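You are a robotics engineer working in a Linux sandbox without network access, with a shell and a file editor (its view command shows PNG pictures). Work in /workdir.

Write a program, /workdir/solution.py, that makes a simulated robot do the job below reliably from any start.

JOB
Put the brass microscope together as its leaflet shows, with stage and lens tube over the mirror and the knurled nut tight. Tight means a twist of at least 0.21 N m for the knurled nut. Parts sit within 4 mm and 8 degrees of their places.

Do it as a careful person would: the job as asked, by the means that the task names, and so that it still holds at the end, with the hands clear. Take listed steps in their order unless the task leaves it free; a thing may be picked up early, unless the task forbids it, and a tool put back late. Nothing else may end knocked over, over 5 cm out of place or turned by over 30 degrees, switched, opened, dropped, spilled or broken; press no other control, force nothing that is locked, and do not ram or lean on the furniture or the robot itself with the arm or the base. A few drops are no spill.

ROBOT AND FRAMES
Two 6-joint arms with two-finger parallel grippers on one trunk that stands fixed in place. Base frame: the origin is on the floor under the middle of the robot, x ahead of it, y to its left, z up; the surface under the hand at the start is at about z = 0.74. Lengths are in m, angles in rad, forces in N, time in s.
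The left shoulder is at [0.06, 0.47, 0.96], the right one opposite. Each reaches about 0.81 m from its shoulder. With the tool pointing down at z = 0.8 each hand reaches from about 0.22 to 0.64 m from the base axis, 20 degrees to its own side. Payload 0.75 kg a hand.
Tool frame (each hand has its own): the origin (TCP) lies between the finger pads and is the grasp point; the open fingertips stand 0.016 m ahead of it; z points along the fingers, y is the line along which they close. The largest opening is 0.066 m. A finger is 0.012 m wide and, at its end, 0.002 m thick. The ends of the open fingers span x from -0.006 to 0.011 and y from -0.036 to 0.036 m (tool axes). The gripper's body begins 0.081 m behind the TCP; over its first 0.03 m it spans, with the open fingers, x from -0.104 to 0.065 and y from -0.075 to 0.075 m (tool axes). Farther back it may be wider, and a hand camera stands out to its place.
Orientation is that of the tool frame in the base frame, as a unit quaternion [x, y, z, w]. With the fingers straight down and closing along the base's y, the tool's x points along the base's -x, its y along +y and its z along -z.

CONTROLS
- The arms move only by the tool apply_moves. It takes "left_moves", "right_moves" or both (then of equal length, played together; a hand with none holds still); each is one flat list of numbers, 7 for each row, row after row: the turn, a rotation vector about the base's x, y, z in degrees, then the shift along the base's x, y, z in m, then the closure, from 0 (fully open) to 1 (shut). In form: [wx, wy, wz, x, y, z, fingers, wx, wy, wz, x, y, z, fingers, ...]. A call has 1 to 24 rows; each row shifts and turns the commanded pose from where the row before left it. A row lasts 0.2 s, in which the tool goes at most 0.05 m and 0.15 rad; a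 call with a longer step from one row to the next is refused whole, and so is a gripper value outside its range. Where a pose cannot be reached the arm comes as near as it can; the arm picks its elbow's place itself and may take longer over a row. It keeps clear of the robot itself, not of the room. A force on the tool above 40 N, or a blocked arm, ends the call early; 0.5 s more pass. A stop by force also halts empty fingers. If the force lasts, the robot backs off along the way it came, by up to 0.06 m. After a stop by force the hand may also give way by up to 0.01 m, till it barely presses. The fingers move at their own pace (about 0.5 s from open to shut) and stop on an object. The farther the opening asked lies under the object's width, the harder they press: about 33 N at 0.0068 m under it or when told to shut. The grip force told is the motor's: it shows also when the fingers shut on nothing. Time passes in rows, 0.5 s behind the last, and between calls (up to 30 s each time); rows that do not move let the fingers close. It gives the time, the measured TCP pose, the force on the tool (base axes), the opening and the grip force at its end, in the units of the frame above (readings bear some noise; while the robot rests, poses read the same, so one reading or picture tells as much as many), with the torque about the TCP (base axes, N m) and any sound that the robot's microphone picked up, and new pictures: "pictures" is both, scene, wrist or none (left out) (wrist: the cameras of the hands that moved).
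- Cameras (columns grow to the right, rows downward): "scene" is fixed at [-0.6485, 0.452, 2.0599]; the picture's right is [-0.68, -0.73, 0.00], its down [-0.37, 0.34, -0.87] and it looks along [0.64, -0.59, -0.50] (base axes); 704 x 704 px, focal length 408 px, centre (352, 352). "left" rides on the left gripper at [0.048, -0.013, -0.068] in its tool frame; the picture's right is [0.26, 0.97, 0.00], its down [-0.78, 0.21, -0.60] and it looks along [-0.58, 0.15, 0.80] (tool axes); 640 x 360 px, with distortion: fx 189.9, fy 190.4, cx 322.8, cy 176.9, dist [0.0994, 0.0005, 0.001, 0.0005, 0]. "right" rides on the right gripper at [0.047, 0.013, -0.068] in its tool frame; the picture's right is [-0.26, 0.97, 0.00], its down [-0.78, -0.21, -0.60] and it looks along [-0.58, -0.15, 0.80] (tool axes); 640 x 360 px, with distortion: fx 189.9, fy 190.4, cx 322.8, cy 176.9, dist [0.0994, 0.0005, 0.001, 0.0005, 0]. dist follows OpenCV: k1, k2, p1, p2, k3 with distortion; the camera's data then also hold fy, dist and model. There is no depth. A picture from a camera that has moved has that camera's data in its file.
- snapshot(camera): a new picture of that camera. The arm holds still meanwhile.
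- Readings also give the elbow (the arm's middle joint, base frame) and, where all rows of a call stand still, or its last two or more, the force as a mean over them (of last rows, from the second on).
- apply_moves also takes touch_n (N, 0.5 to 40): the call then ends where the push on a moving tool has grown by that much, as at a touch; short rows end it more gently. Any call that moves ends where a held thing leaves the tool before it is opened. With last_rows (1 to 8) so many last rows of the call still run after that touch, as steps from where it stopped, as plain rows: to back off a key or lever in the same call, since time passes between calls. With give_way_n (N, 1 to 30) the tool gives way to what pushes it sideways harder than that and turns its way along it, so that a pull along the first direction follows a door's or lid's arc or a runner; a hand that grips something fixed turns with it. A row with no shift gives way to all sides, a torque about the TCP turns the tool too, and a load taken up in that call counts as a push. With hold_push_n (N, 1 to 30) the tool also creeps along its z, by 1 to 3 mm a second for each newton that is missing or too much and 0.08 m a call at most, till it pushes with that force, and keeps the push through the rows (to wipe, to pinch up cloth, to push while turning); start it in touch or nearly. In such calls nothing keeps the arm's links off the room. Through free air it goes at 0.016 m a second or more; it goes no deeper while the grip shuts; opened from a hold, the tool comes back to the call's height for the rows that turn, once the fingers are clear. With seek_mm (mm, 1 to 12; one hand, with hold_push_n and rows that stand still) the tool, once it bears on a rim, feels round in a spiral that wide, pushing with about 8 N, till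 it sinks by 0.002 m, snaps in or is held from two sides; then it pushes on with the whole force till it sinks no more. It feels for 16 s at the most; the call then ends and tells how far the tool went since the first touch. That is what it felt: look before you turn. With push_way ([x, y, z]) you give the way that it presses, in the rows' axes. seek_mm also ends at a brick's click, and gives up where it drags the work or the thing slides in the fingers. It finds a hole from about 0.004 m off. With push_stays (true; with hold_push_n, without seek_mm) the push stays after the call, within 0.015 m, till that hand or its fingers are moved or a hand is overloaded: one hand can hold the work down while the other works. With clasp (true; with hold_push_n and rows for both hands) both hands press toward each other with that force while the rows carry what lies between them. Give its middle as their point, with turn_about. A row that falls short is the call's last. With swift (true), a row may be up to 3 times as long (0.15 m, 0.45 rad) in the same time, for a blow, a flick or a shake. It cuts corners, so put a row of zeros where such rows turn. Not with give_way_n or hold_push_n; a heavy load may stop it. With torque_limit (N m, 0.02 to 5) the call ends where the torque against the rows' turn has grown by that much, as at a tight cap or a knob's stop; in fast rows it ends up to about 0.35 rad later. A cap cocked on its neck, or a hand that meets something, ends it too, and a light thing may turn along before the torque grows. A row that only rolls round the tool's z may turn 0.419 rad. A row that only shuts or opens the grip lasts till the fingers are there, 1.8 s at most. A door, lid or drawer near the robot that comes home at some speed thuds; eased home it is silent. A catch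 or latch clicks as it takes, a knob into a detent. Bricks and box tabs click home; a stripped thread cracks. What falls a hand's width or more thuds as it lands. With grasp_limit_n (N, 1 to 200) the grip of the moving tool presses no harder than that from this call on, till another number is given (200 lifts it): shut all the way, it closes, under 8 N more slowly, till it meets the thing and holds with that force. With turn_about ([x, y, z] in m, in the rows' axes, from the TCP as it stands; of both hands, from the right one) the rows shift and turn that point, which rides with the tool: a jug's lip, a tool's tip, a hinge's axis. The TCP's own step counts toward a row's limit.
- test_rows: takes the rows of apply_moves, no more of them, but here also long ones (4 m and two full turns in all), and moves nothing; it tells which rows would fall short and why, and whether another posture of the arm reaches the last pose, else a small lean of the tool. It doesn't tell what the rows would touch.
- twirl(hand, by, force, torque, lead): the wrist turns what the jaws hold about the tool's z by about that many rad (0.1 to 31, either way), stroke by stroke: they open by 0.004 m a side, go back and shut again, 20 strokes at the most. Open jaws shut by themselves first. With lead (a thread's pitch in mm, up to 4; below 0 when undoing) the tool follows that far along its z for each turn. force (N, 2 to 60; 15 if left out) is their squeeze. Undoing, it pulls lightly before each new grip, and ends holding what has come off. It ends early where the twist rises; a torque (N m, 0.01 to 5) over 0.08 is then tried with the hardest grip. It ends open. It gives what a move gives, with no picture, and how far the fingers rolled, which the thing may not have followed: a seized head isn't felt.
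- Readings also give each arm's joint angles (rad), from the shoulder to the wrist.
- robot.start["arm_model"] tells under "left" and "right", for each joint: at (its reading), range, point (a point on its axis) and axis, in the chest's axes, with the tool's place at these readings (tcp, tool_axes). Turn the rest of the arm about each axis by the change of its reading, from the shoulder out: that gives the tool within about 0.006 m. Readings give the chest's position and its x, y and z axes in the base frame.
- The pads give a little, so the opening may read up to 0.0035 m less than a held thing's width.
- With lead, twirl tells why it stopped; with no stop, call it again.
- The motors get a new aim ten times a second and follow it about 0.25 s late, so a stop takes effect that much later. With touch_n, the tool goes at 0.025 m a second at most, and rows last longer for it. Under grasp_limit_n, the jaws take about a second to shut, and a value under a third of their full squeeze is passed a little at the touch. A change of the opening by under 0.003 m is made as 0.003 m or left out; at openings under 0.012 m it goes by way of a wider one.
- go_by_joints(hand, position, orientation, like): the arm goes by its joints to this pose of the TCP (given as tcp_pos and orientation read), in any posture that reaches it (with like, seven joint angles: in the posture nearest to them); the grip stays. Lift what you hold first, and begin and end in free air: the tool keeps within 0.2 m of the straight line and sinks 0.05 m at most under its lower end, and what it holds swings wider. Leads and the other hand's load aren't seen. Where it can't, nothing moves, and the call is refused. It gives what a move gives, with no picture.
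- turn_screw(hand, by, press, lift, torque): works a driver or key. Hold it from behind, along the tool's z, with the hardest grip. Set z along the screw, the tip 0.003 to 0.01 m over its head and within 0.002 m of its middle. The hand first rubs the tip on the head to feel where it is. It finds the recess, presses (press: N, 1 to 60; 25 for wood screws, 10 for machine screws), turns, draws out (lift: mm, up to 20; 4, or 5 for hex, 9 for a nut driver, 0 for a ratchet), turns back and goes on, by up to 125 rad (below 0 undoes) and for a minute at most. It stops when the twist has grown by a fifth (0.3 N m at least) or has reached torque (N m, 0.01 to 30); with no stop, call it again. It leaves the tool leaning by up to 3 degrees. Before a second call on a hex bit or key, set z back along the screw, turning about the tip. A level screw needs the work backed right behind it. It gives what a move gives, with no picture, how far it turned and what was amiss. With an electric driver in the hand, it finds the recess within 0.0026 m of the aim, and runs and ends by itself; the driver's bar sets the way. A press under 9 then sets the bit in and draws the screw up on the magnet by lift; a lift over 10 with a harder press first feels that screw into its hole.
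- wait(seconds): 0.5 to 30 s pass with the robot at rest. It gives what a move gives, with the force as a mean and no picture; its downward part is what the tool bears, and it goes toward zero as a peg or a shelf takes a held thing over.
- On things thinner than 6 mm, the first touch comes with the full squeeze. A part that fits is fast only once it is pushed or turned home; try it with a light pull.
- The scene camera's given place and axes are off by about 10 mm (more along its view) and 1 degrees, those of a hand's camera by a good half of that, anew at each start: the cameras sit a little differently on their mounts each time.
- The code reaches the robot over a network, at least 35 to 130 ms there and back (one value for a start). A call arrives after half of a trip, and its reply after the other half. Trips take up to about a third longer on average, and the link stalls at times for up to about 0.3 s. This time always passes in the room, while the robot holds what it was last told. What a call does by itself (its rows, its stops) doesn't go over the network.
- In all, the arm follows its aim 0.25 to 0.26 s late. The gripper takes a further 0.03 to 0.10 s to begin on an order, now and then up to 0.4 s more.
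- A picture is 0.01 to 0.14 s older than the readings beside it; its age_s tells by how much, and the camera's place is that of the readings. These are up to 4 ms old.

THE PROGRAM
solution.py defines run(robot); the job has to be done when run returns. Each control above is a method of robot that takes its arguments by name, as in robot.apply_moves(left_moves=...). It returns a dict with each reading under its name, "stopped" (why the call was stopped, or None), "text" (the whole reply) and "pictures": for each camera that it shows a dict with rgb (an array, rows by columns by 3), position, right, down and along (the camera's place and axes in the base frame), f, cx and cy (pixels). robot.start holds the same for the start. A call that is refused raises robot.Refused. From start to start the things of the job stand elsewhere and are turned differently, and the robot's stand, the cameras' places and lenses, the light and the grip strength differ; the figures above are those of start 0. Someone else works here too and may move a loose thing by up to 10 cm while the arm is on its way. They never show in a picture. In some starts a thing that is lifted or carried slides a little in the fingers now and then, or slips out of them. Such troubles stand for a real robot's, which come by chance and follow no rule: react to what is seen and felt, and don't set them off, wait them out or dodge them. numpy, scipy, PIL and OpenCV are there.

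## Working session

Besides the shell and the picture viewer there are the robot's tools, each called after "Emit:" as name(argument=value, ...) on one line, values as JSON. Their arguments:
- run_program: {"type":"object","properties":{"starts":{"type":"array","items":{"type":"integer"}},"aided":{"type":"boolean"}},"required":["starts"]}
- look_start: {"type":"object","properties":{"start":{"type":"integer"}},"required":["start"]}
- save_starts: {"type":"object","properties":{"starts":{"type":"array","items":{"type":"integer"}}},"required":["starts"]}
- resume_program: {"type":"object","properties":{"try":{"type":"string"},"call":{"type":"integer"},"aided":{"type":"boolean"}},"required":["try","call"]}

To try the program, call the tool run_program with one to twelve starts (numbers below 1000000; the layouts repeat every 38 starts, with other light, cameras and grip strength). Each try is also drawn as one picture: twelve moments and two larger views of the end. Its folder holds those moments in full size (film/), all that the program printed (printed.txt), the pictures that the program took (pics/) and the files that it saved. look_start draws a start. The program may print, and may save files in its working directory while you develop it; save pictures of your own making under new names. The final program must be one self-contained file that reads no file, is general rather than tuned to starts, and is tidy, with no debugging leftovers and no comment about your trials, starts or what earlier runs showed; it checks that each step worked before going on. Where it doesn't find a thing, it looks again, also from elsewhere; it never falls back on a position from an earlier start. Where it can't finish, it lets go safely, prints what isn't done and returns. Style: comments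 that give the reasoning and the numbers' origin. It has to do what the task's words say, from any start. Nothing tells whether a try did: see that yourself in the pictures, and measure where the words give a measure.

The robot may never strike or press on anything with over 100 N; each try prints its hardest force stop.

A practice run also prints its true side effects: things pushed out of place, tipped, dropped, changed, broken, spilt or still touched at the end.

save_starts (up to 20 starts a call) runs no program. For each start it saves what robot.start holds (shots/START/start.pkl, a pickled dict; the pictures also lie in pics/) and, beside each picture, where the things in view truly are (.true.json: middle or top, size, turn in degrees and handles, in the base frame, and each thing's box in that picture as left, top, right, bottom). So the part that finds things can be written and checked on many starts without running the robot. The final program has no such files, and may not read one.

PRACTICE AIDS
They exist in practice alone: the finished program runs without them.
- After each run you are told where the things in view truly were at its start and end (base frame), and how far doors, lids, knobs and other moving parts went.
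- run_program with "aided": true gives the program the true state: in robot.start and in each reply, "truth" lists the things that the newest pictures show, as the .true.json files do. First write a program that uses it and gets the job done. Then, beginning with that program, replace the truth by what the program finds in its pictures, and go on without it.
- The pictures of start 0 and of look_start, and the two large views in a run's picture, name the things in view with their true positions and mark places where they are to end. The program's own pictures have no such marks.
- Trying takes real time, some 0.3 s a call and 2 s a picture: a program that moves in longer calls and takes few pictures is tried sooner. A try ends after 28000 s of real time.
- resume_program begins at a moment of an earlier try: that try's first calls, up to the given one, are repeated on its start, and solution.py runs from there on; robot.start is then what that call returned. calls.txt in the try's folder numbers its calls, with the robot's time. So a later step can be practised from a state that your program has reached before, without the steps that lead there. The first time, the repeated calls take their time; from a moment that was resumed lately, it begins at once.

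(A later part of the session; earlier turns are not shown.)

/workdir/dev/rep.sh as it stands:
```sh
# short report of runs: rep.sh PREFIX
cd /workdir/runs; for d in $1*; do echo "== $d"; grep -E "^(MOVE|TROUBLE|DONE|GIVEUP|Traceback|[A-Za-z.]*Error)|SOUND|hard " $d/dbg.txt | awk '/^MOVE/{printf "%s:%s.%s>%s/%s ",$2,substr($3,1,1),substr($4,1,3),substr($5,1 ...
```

Emit:
run_program(starts=[7,11,32,15,16,17,18,19,20,21,0,8], aided=true)

```text
start 7: the program ran to its end; ended at 1078 s after 792 calls; force stops 0; side effects: none; picture: runs/029_start7/film.png
truly, at the start (base frame, m): swivel mirror middle [0.464, -0.192, 0.784], turned -81.0 degrees; microscope stage middle [0.56, -0.005, 0.749], turned -104.0 degrees; brass column middle [0.294, -0.019, 0.757], turned -28.0 degrees; microscope arm middle [0.56, 0.12, 0.752], turned -64.0 degrees; lens tube middle [0.272, -0.302, 0.795], turned 28.0 degrees; black eyepiece middle [0.292, -0.077, 0.756], turned -22.0 degrees; knurled nut middle [0.368, -0.242, 0.747], turned -6.0 degrees; red plug middle [0.374, -0.397, 0.747], turned 0.0 degrees; green plug middle [0.219, -0.407, 0.747], turned 0.0 degrees; blue plug middle [0.324, -0.457, 0.747], turned 0.0 degrees; yellow plug middle [0.269, -0.452, 0.747], turned 0.0 degrees; optics block middle [0.519, -0.198, 0.757], turned -96.0 degrees; microscope foot middle [0.413, -0.015, 0.814], turned -90.0 degrees
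truly, at the end (base frame, m): swivel mirror middle [0.375, -0.096, 0.77], turned -89.0 degrees; microscope stage middle [0.395, -0.096, 0.813], turned -90.0 degrees; brass column middle [0.435, -0.096, 0.839], turned -43.0 degrees; microscope arm middle [0.403, -0.096, 0.868], turned -90.0 degrees; lens tube middle [0.375, -0.096, 0.879], turned 53.0 degrees; black eyepiece middle [0.375, -0.096, 0.931], turned -16.0 degrees; knurled nut middle [0.435, -0.095, 0.881], turned -9.0 degrees; yellow plug middle [0.269, -0.452, 0.747], turned 0.0 degrees; blue plug middle [0.324, -0.457, 0.747], turned 0.0 degrees; green plug middle [0.219, -0.407, 0.747], turned 0.0 degrees; red plug middle [0.374, -0.397, 0.747], turned 0.0 degrees; telegraph set middle [0.522, -0.665, 0.813], turned -90.0 degrees; optics block middle [0.519, -0.198, 0.757], turned -96.0 degrees
DONE 792

start 11: the program ran to its end; ended at 1148 s after 812 calls; force stops 0; side effects: none; picture: runs/029_start11/film.png
truly, at the start (base frame, m): swivel mirror middle [0.346, -0.029, 0.784], turned -64.0 degrees; microscope stage middle [0.52, 0.254, 0.749], turned -100.0 degrees; brass column middle [0.279, 0.201, 0.757], turned -127.0 degrees; microscope arm middle [0.582, -0.04, 0.752], turned 40.0 degrees; lens tube middle [0.275, -0.171, 0.795], turned 175.0 degrees; black eyepiece middle [0.352, -0.09, 0.756], turned 70.0 degrees; knurled nut middle [0.264, 0.024, 0.747], turned -137.0 degrees; microscope foot middle [0.463, 0.135, 0.814], turned -90.0 degrees; optics block middle [0.401, -0.018, 0.757], turned -79.0 degrees; green plug middle [0.269, -0.257, 0.747], turned 0.0 degrees; red plug middle [0.424, -0.247, 0.747], turned 0.0 degrees; yellow plug middle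 [0.319, -0.302, 0.747], turned 0.0 degrees; blue plug middle [0.374, -0.307, 0.747], turned 0.0 degrees
truly, at the end (base frame, m): swivel mirror middle [0.429, 0.136, 0.77], turned -91.0 degrees; microscope stage middle [0.45, 0.136, 0.813], turned -90.0 degrees; brass column middle [0.489, 0.136, 0.839], turned -68.0 degrees; microscope arm middle [0.458, 0.136, 0.868], turned -91.0 degrees; lens tube middle [0.43, 0.136, 0.879], turned -125.0 degrees; black eyepiece middle [0.43, 0.136, 0.931], turned 95.0 degrees; knurled nut middle [0.489, 0.136, 0.881], turned -138.0 degrees; yellow plug middle [0.319, -0.302, 0.747], turned 0.0 degrees; blue plug middle [0.374, -0.307, 0.747], turned 0.0 degrees; green plug middle [0.269, -0.257, 0.747], turned 0.0 degrees; red plug middle [0.424, -0.247, 0.747], turned 0.0 degrees; telegraph set middle [0.572, -0.515, 0.813], turned -90.0 degrees
DONE 812

start 32: the program ran to its end; ended at 1287 s after 964 calls; force stops 0; side effects: none; picture: runs/029_start32/film.png
truly, at the start (base frame, m): swivel mirror middle [0.449, -0.12, 0.784], turned -56.0 degrees; microscope stage middle [0.703, 0.198, 0.749], turned -143.0 degrees; brass column middle [0.426, -0.225, 0.757], turned 118.0 degrees; microscope arm middle [0.563, 0.16, 0.752], turned -22.0 degrees; lens tube middle [0.412, 0.004, 0.795], turned 69.0 degrees; black eyepiece middle [0.666, -0.102, 0.756], turned -66.0 degrees; knurled nut middle [0.458, 0.161, 0.747], turned -120.0 degrees; optics block middle [0.502, -0.102, 0.757], turned -71.0 degrees; green plug middle [0.369, -0.357, 0.747], turned 0.0 degrees; microscope foot middle [0.563, 0.035, 0.814], turned -90.0 degrees
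truly, at the end (base frame, m): swivel mirror middle [0.391, 0.059, 0.77], turned -67.0 degrees; microscope stage middle [0.409, 0.067, 0.813], turned -67.0 degrees; brass column middle [0.445, 0.081, 0.839], turned -164.0 degrees; microscope arm middle [0.417, 0.069, 0.868], turned -67.0 degrees; lens tube middle [0.391, 0.058, 0.879], turned 81.0 degrees; black eyepiece middle [0.391, 0.059, 0.931], turned -66.0 degrees; knurled nut middle [0.446, 0.082, 0.881], turned -18.0 degrees; green plug middle [0.369, -0.357, 0.747], turned 0.0 degrees; yellow plug middle [0.419, -0.402, 0.747], turned 0.0 degrees; blue plug middle [0.474, -0.407, 0.747], turned 0.0 degrees
DONE 964

start 15: the program ran to its end; ended at 1137 s after 814 calls; force stops 0; side effects: none; picture: runs/029_start15/film.png
truly, at the start (base frame, m): swivel mirror middle [0.361, -0.097, 0.784], turned -100.0 degrees; microscope stage middle [0.323, 0.128, 0.749], turned -97.0 degrees; brass column middle [0.495, 0.129, 0.757], turned 74.0 degrees; microscope arm middle [0.346, 0.26, 0.752], turned 139.0 degrees; lens tube middle [0.592, -0.068, 0.795], turned -131.0 degrees; black eyepiece middle [0.467, -0.23, 0.756], turned 170.0 degrees; knurled nut middle [0.313, 0.037, 0.747], turned -70.0 degrees; optics block middle [0.412, -0.121, 0.757], turned -115.0 degrees; microscope foot middle [0.463, 0.035, 0.814], turned -90.0 degrees; red plug middle [0.424, -0.347, 0.747], turned 0.0 degrees; green plug middle [0.269, -0.357, 0.747], turned 0.0 degrees; blue plug middle [0.374, -0.407, 0.747], turned 0.0 degrees; yellow plug middle [0.319, -0.402, 0.747], turned 0.0 degrees; microscope leaflet middle [0.738, 0.027, 0.873], turned -88.0 degrees
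truly, at the end (base frame, m): swivel mirror middle [0.293, 0.018, 0.77], turned -86.0 degrees; microscope stage middle [0.313, 0.022, 0.813], turned -80.0 degrees; brass column middle [0.352, 0.029, 0.839], turned 62.0 degrees; microscope arm middle [0.321, 0.023, 0.868], turned -80.0 degrees; lens tube middle [0.293, 0.018, 0.879], turned -131.0 degrees; black eyepiece middle [0.294, 0.018, 0.931], turned -164.0 degrees; knurled nut middle [0.352, 0.029, 0.881], turned 175.0 degrees; yellow plug middle [0.319, -0.402, 0.747], turned 0.0 degrees; green plug middle [0.269, -0.357, 0.747], turned 0.0 degrees; blue plug middle [0.374, -0.407, 0.747], turned 0.0 degrees; red plug middle [0.424, -0.347, 0.747], turned 0.0 degrees; telegraph set middle [0.572, -0.615, 0.813], turned -90.0 degrees; optics block middle [0.411, -0.121, 0.757], turned -115.0 degrees
DONE 814

start 16: the program ran to its end; ended at 1812 s after 1046 calls; force stops 3, the hardest at 41 N; side effects: none; picture: runs/029_start16/film.png
truly, at the start (base frame, m): swivel mirror middle [0.453, -0.133, 0.784], turned -51.0 degrees; microscope stage middle [0.306, 0.129, 0.749], turned -122.0 degrees; brass column middle [0.358, -0.196, 0.757], turned -149.0 degrees; microscope arm middle [0.464, 0.208, 0.752], turned -13.0 degrees; lens tube middle [0.599, 0.04, 0.795], turned -14.0 degrees; knurled nut middle [0.362, -0.1, 0.747], turned 96.0 degrees; microscope foot middle [0.463, 0.035, 0.814], turned -90.0 degrees; red plug middle [0.424, -0.347, 0.747], turned 0.0 degrees; green plug middle [0.269, -0.357, 0.747], turned 0.0 degrees; optics block middle [0.504, -0.111, 0.757], turned -66.0 degrees; yellow plug middle [0.319, -0.402, 0.747], turned 0.0 degrees; blue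 plug middle [0.374, -0.407, 0.747], turned 0.0 degrees; microscope leaflet middle [0.754, 0.107, 0.873], turned -89.0 degrees
truly, at the end (base frame, m): swivel mirror middle [0.312, 0.028, 0.77], turned -86.0 degrees; microscope stage middle [0.332, 0.03, 0.813], turned -84.0 degrees; brass column middle [0.372, 0.035, 0.839], turned -61.0 degrees; microscope arm middle [0.34, 0.032, 0.868], turned -85.0 degrees; lens tube middle [0.312, 0.029, 0.879], turned -19.0 degrees; black eyepiece middle [0.285, 0.013, 0.752], turned 50.0 degrees; knurled nut middle [0.372, 0.035, 0.881], turned 121.0 degrees; yellow plug middle [0.319, -0.402, 0.747], turned 0.0 degrees; green plug middle [0.269, -0.357, 0.747], turned 0.0 degrees; blue plug middle [0.374, -0.407, 0.747], turned 0.0 degrees; red plug middle [0.424, -0.347, 0.747], turned 0.0 degrees; telegraph set middle [0.572, -0.615, 0.813], turned -90.0 degrees
GIVEUP no hand can bring the eyepiece to its place

start 17: the program did not end by itself; ended at 329 s after 175 calls; force stops 0; side effects: none; picture: runs/029_start17/film.png
truly, at the start (base frame, m): swivel mirror middle [0.414, -0.053, 0.784], turned -81.0 degrees; microscope stage middle [0.331, 0.286, 0.749], turned -43.0 degrees; brass column middle [0.572, 0.106, 0.757], turned -80.0 degrees; microscope arm middle [0.579, 0.273, 0.752], turned 13.0 degrees; lens tube middle [0.311, -0.012, 0.795], turned -47.0 degrees; black eyepiece middle [0.566, 0.016, 0.756], turned 15.0 degrees; knurled nut middle [0.352, -0.198, 0.747], turned -107.0 degrees; green plug middle [0.269, -0.257, 0.747], turned 0.0 degrees; red plug middle [0.424, -0.247, 0.747], turned 0.0 degrees; microscope foot middle [0.463, 0.135, 0.814], turned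 -90.0 degrees; yellow plug middle [0.319, -0.302, 0.747], turned 0.0 degrees; blue plug middle [0.374, -0.307, 0.747], turned 0.0 degrees; optics block middle [0.47, -0.058, 0.757], turned -96.0 degrees; microscope leaflet middle [0.733, 0.105, 0.873], turned -88.0 degrees
truly, at the end (base frame, m): swivel mirror middle [0.354, 0.087, 0.77], turned -60.0 degrees; microscope stage middle [0.333, 0.3, 0.749], turned -40.0 degrees; brass column middle [0.572, 0.106, 0.757], turned -80.0 degrees; microscope arm middle [0.579, 0.273, 0.752], turned 13.0 degrees; lens tube middle [0.311, -0.012, 0.795], turned -47.0 degrees; black eyepiece middle [0.566, 0.016, 0.756], turned 15.0 degrees; knurled nut middle [0.352, -0.198, 0.747], turned -107.0 degrees; yellow plug middle [0.319, -0.302, 0.747], turned 0.0 degrees; blue plug middle [0.374, -0.307, 0.747], turned 0.0 degrees; green plug middle [0.269, -0.257, 0.747], turned 0.0 degrees; microscope foot middle [0.369, 0.096, 0.814], turned -60.0 degrees; red plug middle [0.424, -0.247, 0.747], turned 0.0 degrees; telegraph set middle [0.572, -0.515, 0.813], turned -90.0 degrees

start 18: the program ran to its end; ended at 536 s after 259 calls; force stops 0; side effects: none; picture: runs/029_start18/film.png
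truly, at the start (base frame, m): swivel mirror middle [0.52, -0.106, 0.784], turned -73.0 degrees; microscope stage middle [0.434, 0.279, 0.749], turned 11.0 degrees; brass column middle [0.581, 0.088, 0.757], turned -92.0 degrees; microscope arm middle [0.578, 0.251, 0.752], turned -178.0 degrees; lens tube middle [0.299, -0.157, 0.795], turned 78.0 degrees; black eyepiece middle [0.563, 0.159, 0.756], turned -59.0 degrees; knurled nut middle [0.342, 0.119, 0.747], turned -125.0 degrees; green plug middle [0.269, -0.307, 0.747], turned 0.0 degrees; red plug middle [0.424, -0.297, 0.747], turned 0.0 degrees; yellow plug middle [0.319, -0.352, 0.747], turned 0.0 degrees; microscope foot middle [0.463, 0.085, 0.814], turned -90.0 degrees; blue plug middle [0.374, -0.357, 0.747], turned 0.0 degrees; optics block middle [0.576, -0.104, 0.757], turned -88.0 degrees
truly, at the end (base frame, m): swivel mirror middle [0.345, 0.001, 0.77], turned -59.0 degrees; microscope stage middle [0.363, 0.012, 0.812], turned -59.0 degrees; brass column middle [0.606, 0.11, 0.752], turned -56.0 degrees; microscope arm middle [0.578, 0.251, 0.752], turned -178.0 degrees; lens tube middle [0.299, -0.157, 0.795], turned 78.0 degrees; black eyepiece middle [0.563, 0.159, 0.756], turned -59.0 degrees; knurled nut middle [0.342, 0.119, 0.747], turned -125.0 degrees; yellow plug middle [0.319, -0.352, 0.747], turned 0.0 degrees; blue plug middle [0.374, -0.357, 0.747], turned 0.0 degrees; green plug middle [0.269, -0.307, 0.747], turned 0.0 degrees; red plug middle [0.424, -0.297, 0.747], turned 0.0 degrees; telegraph set middle [0.572, -0.565, 0.813], turned -90.0 degrees
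GIVEUP no hand can bring the column to its place

start 19: the program ran to its end; ended at 1321 s after 904 calls; force stops 0; side effects: none; picture: runs/029_start19/film.png
truly, at the start (base frame, m): swivel mirror middle [0.498, 0.011, 0.784], turned -68.0 degrees; microscope stage middle [0.443, 0.366, 0.749], turned -169.0 degrees; brass column middle [0.342, -0.122, 0.757], turned -177.0 degrees; microscope arm middle [0.596, 0.364, 0.752], turned -140.0 degrees; lens tube middle [0.317, 0.062, 0.795], turned -177.0 degrees; black eyepiece middle [0.334, -0.035, 0.756], turned -7.0 degrees; knurled nut middle [0.569, -0.129, 0.747], turned -51.0 degrees; green plug middle [0.269, -0.207, 0.747], turned 0.0 degrees; yellow plug middle [0.319, -0.252, 0.747], turned 0.0 degrees; red plug middle [0.424, -0.197, 0.747], turned 0.0 degrees; blue plug middle [0.374, -0.257, 0.747], turned 0.0 degrees; optics block middle [0.553, 0.018, 0.757], turned -83.0 degrees; microscope foot middle [0.463, 0.185, 0.814], turned -90.0 degrees
truly, at the end (base frame, m): swivel mirror middle [0.445, 0.185, 0.77], turned -90.0 degrees; microscope stage middle [0.465, 0.184, 0.813], turned -90.0 degrees; brass column middle [0.505, 0.184, 0.839], turned -157.0 degrees; microscope arm middle [0.473, 0.184, 0.868], turned -91.0 degrees; lens tube middle [0.445, 0.185, 0.879], turned -141.0 degrees; black eyepiece middle [0.445, 0.185, 0.931], turned 31.0 degrees; knurled nut middle [0.505, 0.184, 0.881], turned 59.0 degrees; yellow plug middle [0.319, -0.252, 0.747], turned 0.0 degrees; blue plug middle [0.374, -0.257, 0.747], turned 0.0 degrees; green plug middle [0.269, -0.207, 0.747], turned 0.0 degrees; telegraph set middle [0.572, -0.465, 0.813], turned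 -90.0 degrees; red plug middle [0.424, -0.197, 0.747], turned 0.0 degrees; microscope foot middle [0.462, 0.184, 0.814], turned -91.0 degrees
DONE 904

start 20: the program ran to its end; ended at 1244 s after 859 calls; force stops 0; side effects: none; picture: runs/029_start20/film.png
truly, at the start (base frame, m): swivel mirror middle [0.408, -0.113, 0.784], turned -80.0 degrees; microscope stage middle [0.44, 0.213, 0.749], turned -118.0 degrees; brass column middle [0.324, -0.141, 0.757], turned 41.0 degrees; microscope arm middle [0.606, 0.143, 0.752], turned 122.0 degrees; lens tube middle [0.367, -0.274, 0.795], turned 141.0 degrees; black eyepiece middle [0.649, -0.08, 0.756], turned 172.0 degrees; knurled nut middle [0.365, -0.036, 0.747], turned 162.0 degrees; red plug middle [0.474, -0.347, 0.747], turned 0.0 degrees; blue plug middle [0.424, -0.407, 0.747], turned 0.0 degrees; yellow plug middle [0.369, -0.402, 0.747], turned 0.0 degrees; green plug middle [0.319, -0.357, 0.747], turned 0.0 degrees; optics block middle [0.463, -0.118, 0.757], turned -95.0 degrees; microscope foot middle [0.513, 0.035, 0.814], turned -90.0 degrees; telegraph set middle [0.622, -0.615, 0.813], turned -90.0 degrees
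truly, at the end (base frame, m): swivel mirror middle [0.34, 0.058, 0.77], turned -90.0 degrees; microscope stage middle [0.36, 0.058, 0.813], turned -90.0 degrees; brass column middle [0.399, 0.057, 0.839], turned 116.0 degrees; microscope arm middle [0.368, 0.058, 0.868], turned -91.0 degrees; lens tube middle [0.34, 0.058, 0.879], turned -133.0 degrees; black eyepiece middle [0.34, 0.058, 0.931], turned -158.0 degrees; knurled nut middle [0.4, 0.058, 0.881], turned 116.0 degrees; green plug middle [0.319, -0.357, 0.747], turned 0.0 degrees; yellow plug middle [0.369, -0.402, 0.747], turned 0.0 degrees; blue plug middle [0.424, -0.407, 0.747], turned 0.0 degrees
DONE 859

start 21: the program ran to its end; ended at 1071 s after 573 calls; force stops 0; side effects: ms arm on the floor; tg green a on the floor; tg green a was pushed out of place; picture: runs/029_start21/film.png
truly, at the start (base frame, m): swivel mirror middle [0.394, -0.185, 0.784], turned -75.0 degrees; microscope stage middle [0.302, 0.144, 0.749], turned -32.0 degrees; brass column middle [0.302, -0.049, 0.757], turned 117.0 degrees; microscope arm middle [0.369, -0.111, 0.752], turned 90.0 degrees; lens tube middle [0.574, -0.189, 0.795], turned 173.0 degrees; black eyepiece middle [0.575, 0.054, 0.756], turned 160.0 degrees; knurled nut middle [0.354, -0.025, 0.747], turned 164.0 degrees; red plug middle [0.424, -0.397, 0.747], turned 0.0 degrees; microscope foot middle [0.462, -0.015, 0.814], turned -90.0 degrees; blue plug middle [0.374, -0.457, 0.747], turned 0.0 degrees; optics block middle [0.45, -0.185, 0.757], turned -90.0 degrees; yellow plug middle [0.319, -0.452, 0.747], turned 0.0 degrees; telegraph set middle [0.572, -0.665, 0.813], turned -90.0 degrees; microscope leaflet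 middle [0.779, -0.141, 0.873], turned -97.0 degrees
truly, at the end (base frame, m): swivel mirror middle [0.414, 0.072, 0.77], turned -61.0 degrees; microscope stage middle [0.432, 0.082, 0.812], turned -61.0 degrees; brass column middle [0.466, 0.101, 0.84], turned 142.0 degrees; microscope arm middle [0.125, -0.293, 0.015], turned -98.0 degrees; lens tube middle [0.574, -0.189, 0.795], turned 173.0 degrees; black eyepiece middle [0.62, 0.004, 0.752], turned -180.0 degrees; knurled nut middle [0.354, -0.025, 0.747], turned 164.0 degrees; yellow plug middle [0.319, -0.452, 0.747], turned 0.0 degrees; blue plug middle [0.374, -0.457, 0.747], turned 0.0 degrees; red plug middle [0.424, -0.397, 0.747], turned 0.0 degrees; optics block middle [0.452, -0.189, 0.757], turned -89.0 degrees; telegraph set middle [0.572, -0.665, 0.813], turned -90.0 degrees
GIVEUP the arm can't be found

start 0: the program ran to its end; ended at 1167 s after 863 calls; force stops 0; side effects: none; picture: runs/029_start0/film.png
truly, at the start (base frame, m): swivel mirror middle [0.505, -0.017, 0.784], turned -84.0 degrees; microscope stage middle [0.403, 0.297, 0.749], turned -45.0 degrees; brass column middle [0.401, 0.186, 0.757], turned 155.0 degrees; microscope arm middle [0.365, 0.096, 0.752], turned -6.0 degrees; lens tube middle [0.621, 0.058, 0.795], turned -2.0 degrees; black eyepiece middle [0.352, -0.136, 0.756], turned 139.0 degrees; knurled nut middle [0.463, -0.111, 0.747], turned -24.0 degrees; microscope foot middle [0.513, 0.135, 0.814], turned -90.0 degrees; green plug middle [0.319, -0.257, 0.747], turned 0.0 degrees; optics block middle [0.56, -0.026, 0.757], turned -99.0 degrees; red plug middle [0.474, -0.247, 0.747], turned 0.0 degrees; yellow plug middle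 [0.369, -0.302, 0.747], turned 0.0 degrees; blue plug middle [0.424, -0.307, 0.747], turned 0.0 degrees; microscope leaflet middle [0.814, 0.101, 0.873], turned -84.0 degrees
truly, at the end (base frame, m): swivel mirror middle [0.477, 0.193, 0.77], turned -98.0 degrees; microscope stage middle [0.497, 0.193, 0.813], turned -89.0 degrees; brass column middle [0.537, 0.193, 0.839], turned 175.0 degrees; microscope arm middle [0.505, 0.193, 0.868], turned -89.0 degrees; lens tube middle [0.477, 0.193, 0.879], turned 34.0 degrees; black eyepiece middle [0.477, 0.193, 0.931], turned 164.0 degrees; knurled nut middle [0.537, 0.194, 0.881], turned 22.0 degrees; yellow plug middle [0.369, -0.302, 0.747], turned 0.0 degrees; green plug middle [0.319, -0.257, 0.747], turned 0.0 degrees; red plug middle [0.474, -0.247, 0.747], turned 0.0 degrees; telegraph set middle [0.622, -0.515, 0.813], turned -90.0 degrees; microscope foot middle [0.494, 0.193, 0.814], turned -89.0 degrees
DONE 863

start 8: the program ran to its end; ended at 1163 s after 912 calls; force stops 0; side effects: none; picture: runs/029_start8/film.png
truly, at the start (base frame, m): swivel mirror middle [0.406, -0.019, 0.784], turned -76.0 degrees; microscope stage middle [0.305, 0.162, 0.749], turned 135.0 degrees; brass column middle [0.267, -0.207, 0.757], turned -62.0 degrees; microscope arm middle [0.59, 0.257, 0.752], turned 62.0 degrees; lens tube middle [0.591, -0.116, 0.795], turned 8.0 degrees; black eyepiece middle [0.619, -0.025, 0.756], turned -117.0 degrees; knurled nut middle [0.39, -0.13, 0.747], turned -95.0 degrees; microscope foot middle [0.463, 0.085, 0.814], turned -90.0 degrees; optics block middle [0.462, -0.019, 0.757], turned -91.0 degrees; red plug middle [0.424, -0.297, 0.747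], turned 0.0 degrees; green plug middle [0.269, -0.307, 0.747], turned 0.0 degrees; yellow plug middle [0.319, -0.352, 0.747], turned 0.0 degrees; blue plug middle [0.374, -0.357, 0.747], turned 0.0 degrees; microscope leaflet middle [0.776, 0.067, 0.873], turned -95.0 degrees
truly, at the end (base frame, m): swivel mirror middle [0.423, 0.142, 0.77], turned -92.0 degrees; microscope stage middle [0.443, 0.142, 0.813], turned -91.0 degrees; brass column middle [0.483, 0.141, 0.839], turned -157.0 degrees; microscope arm middle [0.452, 0.141, 0.868], turned -91.0 degrees; lens tube middle [0.424, 0.141, 0.879], turned 69.0 degrees; black eyepiece middle [0.423, 0.142, 0.931], turned -34.0 degrees; knurled nut middle [0.483, 0.141, 0.881], turned -60.0 degrees; yellow plug middle [0.319, -0.352, 0.747], turned 0.0 degrees; blue plug middle [0.374, -0.357, 0.747], turned 0.0 degrees; green plug middle [0.269, -0.307, 0.747], turned 0.0 degrees; red plug middle [0.424, -0.297, 0.747], turned 0.0 degrees; telegraph set middle [0.572, -0.565, 0.813], turned -90.0 degrees; microscope foot middle [0.441, 0.142, 0.814], turned -91.0 degrees
DONE 912
```

```bash
cd /workdir; sh dev/rep.sh 029; ls runs/029_start17; cat runs/029_start17/printed.txt | tail -5; tail -5 runs/029_start17/calls.txt | cut -c1-200
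```

```text
== 029_start0
44:l.foo>t/15 80:l.mir>s/40 130:l.sta>s/0 187:l.col>s/5 
  TROUBLE 204 the fingers didn't get round the column [column [0.401, 0.186, 0.757] 155 t0]
224:l.col>s/5 290:l.arm>s/5 350:l.nut>s/40 723:l.tub>s/35 
  TROUBLE 748 the arm isn't where it was [arm [0.506, 0.194, 0.868] -89 t0]
763:l.tub>s/35 811:l.eye>s/30 
  DONE 863 cpu 64.191513066
== 029_start11
43:r.arm>t/40 76:l.foo>t/10 107:l.mir>s/15 156:l.sta>s/5 
  TROUBLE 159 the stage isn't where it was [stage [0.466, 0.277, 0.749] -101 t0]
171:l.sta>s/5 231:l.col>s/5 286:l.arm>s/5 333:l.nut>s/5 709:l.tub>s/35 760:l.eye>s/25 
  DONE 812 cpu 64.75202539
== 029_start15
43:l.nut>t/0 
  TROUBLE 46 the nut isn't where it was [nut [0.304, -0.062, 0.747] -68 t0]
60:l.foo>t/25 96:l.foo>t/5 150:r.mir>s/15 192:l.sta>s/15 257:l.col>s/10 310:l.arm>s/0 360:r.nut>s/15 709:r.tub>s/30 765:r.eye>s/5 
  DONE 814 cpu 71.564757011
== 029_start16
42:l.foo>t/25 78:l.foo>t/10 121:r.mir>s/15 165:l.sta>s/5 230:r.col>s/15 286:l.arm>s/0 338:r.nut>s/15 672:l.tub>s/35 724:r.eye>s/30 
  TROUBLE 741 the fingers didn't get round the eyepiece [eyepiece [0.603, -0.095, 0.757] -10 t0]

  TROUBLE 742 the right arm didn't reach a pose on its way
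766:r.eye>s/30 
  TROUBLE 805 the tube isn't where it was [tube [0.319, 0.021, 0.879] -1 t0]

  TROUBLE 820 the block no longer shows where it was [block [0.468, -0.129, 0.757] -67 t0]
833:r.eye>s/30 872:l.eye>s/35 
  TROUBLE 875 the eyepiece isn't where it was [eyepiece [0.281, 0.034, 0.752] -63 t77]
889:l.eye>s/35 
  TROUBLE 901 the fingers missed the eyepiece [eyepiece [0.287, 0.009, 0.752] 72 t77]
920:r.eye>s/30 
  TROUBLE 945 the fingers didn't get round the eyepiece [eyepiece [0.287, 0.011, 0.752] 62 t77]
970:l.eye>s/40 
  TROUBLE 983 the eyepiece slipped out of the fingers [eyepiece [0.285, 0.013, 0.752] 50 t77]
1003:r.eye>s/55 
  TROUBLE 1011 the right hand was stopped: stopped in row 2 (right hand): the force on the tool passed its limit at 41 N (the readings are from after the stop); the commanded pose is now the measured one
1017:l.eye>s/40 
  TROUBLE 1026 the left hand was stopped: stopped in row 2 (left hand): the force on the tool passed its limit at 40 N (the readings are from after the stop); the commanded pose is now the measured one
1032:l.eye>s/40 
  TROUBLE 1039 the left hand was stopped: stopped in row 3 (left hand): the force on the tool passed its limit at 40 N (the readings are from after the stop); the commanded pose is now the measured one

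  GIVEUP no hand can bring the eyepiece to its place ['eyepiece'] True
== 029_start17
41:l.foo>t/5 89:r.mir>s/25 138:l.sta>s/0 
  TROUBLE 157 the stage slipped out of the fingers [stage [0.333, 0.3, 0.749] -40 t0]
== 029_start18
67:l.foo>t/15 
  TROUBLE 112 the left hand was stopped: stopped in row 14 (left hand): the arm was blocked; the commanded pose is now the measured one
121:r.mir>s/15 167:l.sta>s/5 226:l.col>s/25 
  TROUBLE 245 the column slipped out of the fingers [column [0.606, 0.11, 0.752] -56 t90]

  GIVEUP no hand can bring the column to its place ['column', 'arm', 'nut', 'tube', 'eyepiece'] False
== 029_start19
91:r.mir>b/35 119:l.mir>s/25 165:l.sta>s/0 224:l.col>s/25 278:l.arm>s/25 337:r.nut>t/25 375:l.nut>s/10 
  TROUBLE 392 the nut slipped out of the fingers [nut [0.391, 0.017, 0.747] 34 t0]
412:l.nut>s/10 769:l.tub>s/0 822:l.eye>s/10 871:l.eye>s/0 
  DONE 904 cpu 112.022944581
== 029_start20
43:l.foo>t/40 96:r.mir>s/15 148:l.sta>s/0 
  TROUBLE 152 the stage isn't where it was [stage [0.346, 0.247, 0.749] -120 t0]
164:l.sta>s/0 224:r.col>s/25 278:l.arm>t/25 318:l.arm>s/0 368:r.nut>s/20 745:r.tub>s/20 797:r.eye>s/35 
  DONE 859 cpu 66.34355263900001
== 029_start21
43:l.eye>t/30 
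  TROUBLE 46 the eyepiece isn't where it was [eyepiece [0.62, 0.004, 0.752] -180 t77]
60:l.foo>t/45 102:r.mir>s/20 
  TROUBLE 105 the mirror isn't where it was [mirror [0.394, -0.185, 0.784] -75 t0]
119:r.mir>s/20 170:l.sta>s/5 253:l.col>s/15 310:r.arm>s/45 
  TROUBLE 342 the foot isn't where it was [foot [0.429, 0.081, 0.814] -61 t0]
358:r.arm>s/45 
  TROUBLE 410 the arm didn't go in
416:r.arm>s/45 
  TROUBLE 468 the arm didn't go in

  TROUBLE 474 the arm no longer shows where it was [arm [0.429, 0.094, 0.941] -60 t1]

  GIVEUP the arm can't be found ['arm', 'nut', 'tube', 'eyepiece'] False
== 029_start32
42:l.tub>t/10 80:l.foo>t/50 113:l.arm>t/0 152:l.foo>t/35 199:r.mir>s/20 247:l.sta>t/30 291:l.sta>s/20 346:r.col>s/35 399:l.arm>s/5 447:l.nut>s/10 847:l.tub>s/5 897:r.eye>s/45 
  DONE 964 cpu 61.533151348000004
== 029_start7
44:r.foo>t/25 80:r.mir>s/15 124:r.sta>t/30 164:r.sta>s/0 216:r.col>s/0 266:l.arm>t/20 309:r.arm>s/10 357:r.nut>s/0 675:r.tub>s/0 744:r.eye>s/5 
  DONE 792 cpu 62.073495795
== 029_start8
42:l.foo>t/15 78:l.mir>s/20 129:l.sta>s/0 188:r.col>s/55 
  TROUBLE 265 the column didn't go in
271:r.col>s/55 306:l.arm>s/5 359:l.nut>s/35 747:r.tub>s/50 810:r.eye>s/50 865:l.eye>s/0 
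  DONE 912 cpu 53.217158689
calls.txt
dbg.txt
film
film.png
pics
printed.txt
solution.py
171 319.3 s apply_moves
172 323.4 s apply_moves
173 324.2 s apply_moves
174 328.0 s apply_moves
175 328.8 s apply_moves
```

```bash
cd /workdir; tail -12 runs/029_start17/dbg.txt | cut -c1-200; cat runs/029_start17/printed.txt; cat src/i_find.py; ls -la runs/029_start17/ runs/029_start18/dbg.txt runs/029_start16/dbg.txt; free -m; df -h /workdir | tail -1
```

```text
     pre 123 [-1.5  -2.55 12.58] -5.452666019146638
     pre 124 [ 0.56 -2.54 10.33] -5.452666019146638
     pre 125 [3.01 0.65 1.58] -5.606912884561482
      126 0 [ 1.99  0.02 12.87] [0. 0. 0.] push 4.0
      127 0 [ 1.89 -0.02 10.47] [0. 0. 0.] push 5.1
      128 0 [0.55 0.09 3.43] [0. 0. 0.] push 7.2
      129 0 [0.46 0.04 1.7 ] [0. 0. 0.] push 6.8
      130 0 [ 0.16 -0.    1.69] [0. 0. 0.] push 9.4
  rests [ 0.31 -1.4   0.68  2.39 -0.19  2.46] [mirror [0.354, 0.087, 0.77] -60 t0]
MOVE 138 left stage seat lean 0 [  -0.01    0.07  -17.08   46.64 -198.64   63.68]
   STOP 156 apply_moves stopped in row 4 (left hand): the held thing left the tool; the commanded pose is now the measured one []
TROUBLE 157 the stage slipped out of the fingers [stage [0.333, 0.3, 0.749] -40 t0]


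# ------------------------------------------------------------------ several views together
GRID = CORNER + CELL * np.stack(np.indices(CELLS), -1)


def pixels_of(view, points):
    """Where points of the room lie in a view, and whether it shows them."""
    seen = apply(inv(view.camera).astype(np.float32), points.astype(np.float32))
    pixels = view.project(seen)
    return view.spots(pixels), view.free(pixels) & (seen[..., 2] > 20 * MM)


class Colours:
    """For each material and each little cube above the table, the share of the views that show its colour there.

    Inside a thing all views agree on its colour; beside it most see past it."""
    UNSEEN = 0.3

    def __init__(self, views, middle, reach, height):
        self.corner = np.r_[middle[:2] - reach, TABLE - CELL / 2]
        self.shape = np.rint(np.array([2 * reach, 2 * reach, height]) / CELL).astype(int) + 1
        cubes = self.corner + CELL * np.stack(np.indices(self.shape), -1)
        total, count = np.full((len(LOOKS), *self.shape), self.UNSEEN / 3, np.float32), 1 / 3
        for view in views:
            (rows, columns), shown = pixels_of(view, cubes)
            total += view.likeness[:, rows, columns] * shown / len(LOOKS)
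            count = count + shown
        self.share = total / count
        self.share[:, [0, -1]] = self.share[:, :, [0, -1]] = self.share[..., [0, -1]] = self.UNSEEN

    def at(self, stuff, places, points):
        cubes = (points @ places[:, :3, :3].swapaxes(1, 2) + places[:, None, :3, 3] - self.corner) / CELL
        return self.share[(stuff, *np.moveaxis(np.clip(cubes + 0.5, 0, self.shape - 1).astype(int), -1, 0))]

    def suits(self, part, places, step=1):
        wood, own, other = self.at(np.array([WOOD, part.colour, ANY])[:, None, None], places, part.around[::step])
        # The views come from above, so they see past a thing only at its sides.
        beside = 1e-6 + (np.abs(places[:, 2, :3] @ part.outward[::step].T) < 3.5 * MM)
        return self.at(part.stuff[::step], places, part.inside[::step]).mean(1) + 0.6 * np.average(wood - own - other, 1, beside)

    def on_table(self, part, rest, open_cells):
        """For each heading, the best few places on the open cells for a part that rests this way."""
        own = part.inside[part.stuff == part.colour]
        mark = own[norm(own - own.mean(0)).argmin()]
        level = min(round((apply(rest, mark)[2] - self.corner[2]) / CELL), self.shape[2] - 1)
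        spots = self.corner[:2] + CELL * np.argwhere(self.share[part.colour, ..., level] > 0.4)
        spots = spots[open_cells[cells_of(spots)]]
        turns = TURNS[:1] if part.round and abs(rest[2, 2]) > 0.99 else TURNS
        for turn in turns:
            places = np.tile(turn @ rest, (len(spots), 1, 1))
            places[:, :2, 3] += spots - apply(turn @ rest, mark)[:2]
            yield from places[np.argsort(-self.suits(part, places, 5))[:7200 // len(turns)]]

    def likeliest(self, part, places, count):
        """The places that suit the part best and that differ from each other."""
        places = np.array(places).reshape(-1, 4, 4)
        values, chosen = self.suits(part, places), []
        ends = places @ np.array([(0, 0, 0, 1), (0, 0, 0.03, 1), (0 if part.round else 0.03, 0, 0, 1)]).T
        while len(chosen) < count and values.max(initial=0) > 0.1:
            chosen.append(places[values.argmax()])
            values[np.linalg.norm(ends - ends[values.argmax()], axis=1).max(1) < 13 * MM] = 0
        return chosen


def disc(radius):
    return cv2.getStructuringElement(cv2.MORPH_ELLIPSE, (2 * round(radius / CELL) + 1,) * 2)


def seen_from_above(views, places):
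    """For each cell of the table, what most views show there: how like wood it is, how bright and
    how yellow, and the step in colour to its neighbours. Cells that few views show are masked."""
    maps = []
    for view in views:
        view.hidden = view.fingers.copy()
        for name, place in places.items():
            view.hidden |= cv2.dilate(view.cover(PARTS[name].solids, inv(view.camera) @ place), np.ones((7, 7), np.uint8))
        spots, shown = pixels_of(view, np.dstack([GRID, np.full(CELLS, TABLE)]))
        colour = np.log(cv2.GaussianBlur(view.rgb.astype(np.float32), (0, 0), 1)[spots] / view.wood + 0.08)
        colour[~shown] = np.nan
        bright, yellow = colour.mean(-1), colour[..., 0] - colour[..., 2]
        step = norm(np.dstack([*np.gradient(bright), *np.gradient(2 * yellow)]))
        maps.append([np.where(shown, view.likeness[WOOD][spots] / len(LOOKS), np.nan), bright, yellow, step])
    maps = np.ma.masked_invalid(maps)
    return np.ma.masked_where(maps.count(0) < 3, np.ma.median(maps, 0))


def opened(mask, radius):
    return cv2.morphologyEx(np.uint8(mask), cv2.MORPH_OPEN, disc(radius)) > 0


def hull_of(cells):
    return cv2.fillPoly(np.zeros(CELLS, np.uint8), [cv2.convexHull(np.int32(cells[:, ::-1]))], 1)


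def map_table(views, places):
    """The cells that are bare table or lie under a part, and points on everything else that stands there.

    The floor has nearly the table's colour, but the table's edge shows at the same place in every view."""
    wood, bright, yellow, step = seen_from_above(views, places)
    to_parts = distance_map(np.vstack([apply(place, PARTS[name].points) for name, place in places.items()]))
    under = to_parts < 18 * MM  # shadows and reflections lie round each part
    smooth = ndimage.median_filter(step.filled(1), 3) < 2.2 * np.ma.median(step[wood > 0.7])

    def reached(least):
        patches = ndimage.label(opened(under | smooth & (wood.filled(0) > least), 12 * MM))[0]
        return np.isin(patches, patches[under]) & (patches > 0)

    ground = reached(0.2)
    ground |= ndimage.binary_fill_holes(ground) & ((wood.filled(1) > 0.15) | (to_parts < 35 * MM))
    # Glare can hide a piece of the edge, so pale wood counts only within the outline of what is surely table.
    table = ground & (hull_of(np.argwhere(reached(0.8))) > 0)
    # What isn't wood, and lies within the table's outline or beyond it as seen from the robot, stands on it.
    cells, other = np.argwhere(table & ~under), ~ground & (wood.filled(1) < 0.5)
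    taken = cv2.erode(hull_of(np.vstack([cells, cells + (CELLS[0], 0)])), disc(16 * MM)) & other
    taken = opened(taken & (to_parts > 35 * MM) | opened(taken, 16 * MM), 4 * MM)
    paper = opened(other & (bright.filled(-1) > -0.35) & (yellow.filled(0) < -0.15), 8 * MM)
    sheets = ndimage.label(cv2.morphologyEx(np.uint8(paper), cv2.MORPH_CLOSE, disc(32 * MM)) & ~ground)[0]
    paper = np.isin(sheets, sheets[taken]) & (sheets > 0)
    cells = np.argwhere(((taken | paper) & (ndimage.distance_transform_edt(~ground) * CELL < 0.12))[::2, ::2]) * 2
    heights = np.arange(1, 34) * 2 * CELL  # up to the leaflet's top
    columns = np.concatenate(np.broadcast_arrays(*GRID[tuple(cells.T)].T[..., None, None], TABLE + heights[:, None]), -1)
    # A thing reaches up to where views see wood through it. Leaflets lean back, by 15 degrees or more.
    clear = 0
    for view in views:
        spots, shown = pixels_of(view, columns)
        clear = clear + shown * (ndimage.minimum_filter(view.likeness[WOOD], 5)[spots] > 0.5 * len(LOOKS))
    rows = np.arange(CELLS[0])[:, None]
    behind = (rows - np.maximum.accumulate(rows * ground))[tuple(cells.T)][:, None] * CELL
    filled = np.where(paper[tuple(cells.T)][:, None], heights < behind / np.tan(15 * DEG), np.cumsum(clear >= 2, 1) < 2)
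    return table, columns[filled]
-rw-r--r-- 1 agent agent 19386 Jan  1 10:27 runs/029_start16/dbg.txt
-rw-r--r-- 1 agent agent  8107 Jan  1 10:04 runs/029_start18/dbg.txt

runs/029_start17/:
total 1232
drwxr-xr-x  4 agent agent    4096 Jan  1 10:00 .
drwxr-xr-x 81 agent agent    4096 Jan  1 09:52 ..
-rw-r--r--  1 agent agent    4051 Jan  1  1970 calls.txt
-rw-r--r--  1 agent agent    3845 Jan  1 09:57 dbg.txt
drwxr-xr-x  2 agent agent    4096 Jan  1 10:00 film
-rw-r--r--  1 agent agent 1107100 Jan  1  1970 film.png
drwxr-xr-x  2 agent agent    4096 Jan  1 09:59 pics
-rw-r--r--  1 agent agent       0 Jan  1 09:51 printed.txt
-rw-r--r--  1 agent agent  125778 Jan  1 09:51 solution.py
               total        used        free      shared  buff/cache   available
Mem:            3984         333        3688          13         174        3651
Swap:              0           0           0
/dev/vda        252G  7.4G   74G  10% /
```

```bash
cd /workdir; grep -vE "^    cand" runs/029_start21/dbg.txt | sed -n '1,8p' | cut -c1-170; grep -A200 "^MOVE 310" runs/029_start21/dbg.txt | grep -v cand | awk 'NR<22 || NR%4==0 || /^[A-Z]|STOP/' | cut -c1-150; cat dev/over.py dev/calls.py
```

```text
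MOVE 43 left eyepiece table lean 30 [   0.01    0.01  -60.69 -270.47  -34.39   -0.3 ]
TROUBLE 46 the eyepiece isn't where it was [eyepiece [0.62, 0.004, 0.752] -180 t77]
MOVE 60 left foot table lean 45 [ -0.  -0.  30. -40. 120.   0.]
   drag 80 left 97.9 gone 28.4 crept 1.1 force 11 [foot [0.455, 0.008, 0.814] -83 t0]
   drag 83 left 69.2 gone 28.8 crept 1.0 force 11 [foot [0.447, 0.03, 0.814] -77 t0]
   drag 86 left 42.8 gone 26.4 crept 1.1 force 11 [foot [0.44, 0.05, 0.814] -70 t0]
   drag 89 left 16.6 gone 26.2 crept 1.6 force 11 [foot [0.432, 0.07, 0.814] -64 t0]
   drag 92 left 2.7 gone 14.0 crept 1.8 force 11 [foot [0.429, 0.081, 0.814] -61 t0]
MOVE 310 right arm seat lean 45 [   0.06    0.37 -150.89  132.92  211.23  116.12]
TROUBLE 342 the foot isn't where it was [foot [0.429, 0.081, 0.814] -61 t0]
MOVE 358 right arm seat lean 45 [   9.55  -42.21   25.84  206.11  550.74 -150.71]
     pre 364 [-0.66  1.22 17.63] 0.0
     pre 365 [-1.22  0.59 15.51] 0.0
     pre 366 [-0.85  0.22 10.26] -5.543187711581954
     pre 368 [-1.61 -0.56  9.55] -5.543187711581954
     pre 369 [-0.1  -0.97  3.21] -7.1711742615672325
      370 0 [-0.48 -1.03 33.49] [0. 0. 0.] push 4.0
      371 0 [-0.91 -1.12 33.49] [0. 0. 0.] push 4.9
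      372 1 [ 1.46 -0.81 33.28] [0. 0. 0.] push 7.3
      373 2 [-0.86 -3.55 33.25] [-0.33  0.3  33.63] push 9.6
      375 3 [ 1.25 -1.81 33.23] [ 0.06 -0.63 17.99] push 10.0
      376 4 [ 1.53 -0.43 33.11] [  0.47   0.62 -24.01] push 10.0
      377 5 [ 0.15 -0.05 33.11] [ -0.89  -0.16 -30.84] push 10.0
      378 6 [-1.34 -0.97 32.98] [ 0.85 -0.54  7.51] push 10.0
      379 7 [-1.07 -1.09 33.07] [-0.29  1.06 34.86] push 10.0
      380 8 [ 0.67  1.58 33.1 ] [-0.55 -1.06 11.14] push 10.0
      381 9 [ 1.73  2.31 33.3 ] [  1.2    0.44 -28.9 ] push 10.0
      382 10 [-0.66  1.37 33.11] [ -1.25   0.51 -26.6 ] push 10.0
      383 11 [-2.8  -0.72 33.24] [ 0.6  -1.29 14.67] push 10.0
      387 14 [ 1.76  1.54 33.18] [  1.58  -0.35 -32.43] push 10.0
      391 18 [ 1.14 -0.56 33.17] [-1.85  0.08 -3.79] push 10.0
      395 22 [-0.01 -1.31 33.05] [ 2.04  0.28 28.88] push 10.0
      400 26 [-3.11 -0.65 33.25] [-2.14 -0.69 30.85] push 10.0
      404 30 [-1.73  0.2  33.19] [2.14 1.13 0.03] push 10.0
      409 34 [ 0.52 -0.12 32.97] [ -2.04  -1.59 -30.82] push 10.0
TROUBLE 410 the arm didn't go in
MOVE 416 right arm seat lean 45 [ -0.04   0.56  -0.07  -0.29  -1.01 -76.44]
     pre 421 [-1.71 -1.67 25.44] 0.0
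     pre 426 [-1.03 -0.76  7.46] -8.153744449799508
      430 1 [-1.87  0.35 33.16] [0. 0. 0.] push 6.4
      435 5 [-1.07  1.23 33.1 ] [ -0.89  -0.16 -30.84] push 10.0
      439 9 [ 1.63  1.21 33.13] [  1.2    0.44 -28.9 ] push 10.0
      444 13 [ 2.52 -0.92 33.18] [-1.35 -0.78  3.76] push 10.0
      448 17 [ 0.38 -2.03 33.16] [ 1.38  1.16 32.42] push 10.0
      452 21 [-2.   -0.7  33.16] [-1.29 -1.55 26.62] push 10.0
      457 25 [-1.72  0.99 33.08] [ 1.09  1.91 -7.48] push 10.0
      461 29 [-0.22  0.69 32.98] [ -0.8   -2.24 -33.63] push 10.0
      466 33 [ 2.5   0.84 32.91] [  0.43   2.51 -24.03] push 10.0
TROUBLE 468 the arm didn't go in
TROUBLE 474 the arm no longer shows where it was [arm [0.429, 0.094, 0.941] -60 t1]
GIVEUP the arm can't be found ['arm', 'nut', 'tube', 'eyepiece'] False
# usage: over.py out cols scale x0 y0 x1 y1 run:call[r] ...   (fitted outline points: green hit, red miss)
exec(open('/workdir/dev/env2.py').read())
out,cols,scale=sys.argv[1],int(sys.argv[2]),float(sys.argv[3]); x0,y0,x1,y1=map(int,sys.argv[4:8]); ims=[]; cache={}
for a in sys.argv[8:]:
    run,a=a.split(':')
    if run not in cache: cache={run:(load(run),pickle.load(open(glob.glob(f'/workdir/runs/{run}*/fits.pkl')[0],'rb')))}
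    L,F=cache[run]
    raw=a.endswith('r'); i=int(a.rstrip('r'))
    while not L[i][2].get('pictures'): i-=1
    for side,p in L[i][2]['pictures'].items():
        im=cv2.resize(p['rgb'][y0:y1,x0:x1,::-1],None,fx=scale,fy=scale,interpolation=cv2.INTER_CUBIC if scale>=1 else cv2.INTER_AREA); last={}
        for n,s,name,px,hit,score,sur,extra in F:
            if n==i and s==side and not extra: last[name]=(px,hit,score)
        for name,(px,hit,score) in last.items():
            if not raw:
                for (u,v),h in zip(px,hit): cv2.circle(im,(int((u-x0+.5)*scale),int((v-y0+.5)*scale)),1 if scale>1.1 else 0,(0,255,0) if h>0.4 else (0,0,255),-1)
        cv2.putText(im,f'{run[-3:]} {i} {side[0]} {L[i][3]} '+' '.join(f'{n[:3]} {v[2]:.2f}' for n,v in last.items()),(3,14),0,0.45,(0,255,255),1); ims.append(im)
tile(ims,cols,out)
exec(open('/workdir/dev/env2.py').read())
L=load(sys.argv[1]); a,b=int(sys.argv[2]),int(sys.argv[3])
for h in SIDES:
    C=None
    for i,e,rows,q in commands(L,h):
        if rows: C=rows[-1]
        if not a<=i<=b or not rows: continue
        r=e[2]; T=ARMS[h].tool(q)
        print(h[0],i,len(rows),'p',(T[:3,3]*1000).round(1),'q',q.round(2),'lead',(difference(T,ARMS[h].tool(C))*U).round(1),'F',np.round(r[h+'_ft_force'],0),'tw %.2f'%(T[:3,2]@r[h+'_ft_torque']),'gap %.1f'%(r[h+'_finger_gap']*1000),'P' if r.get('pictures') else '',r.get('stopped') or '',r.get('sound') or r.get('sounds') or '')
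```

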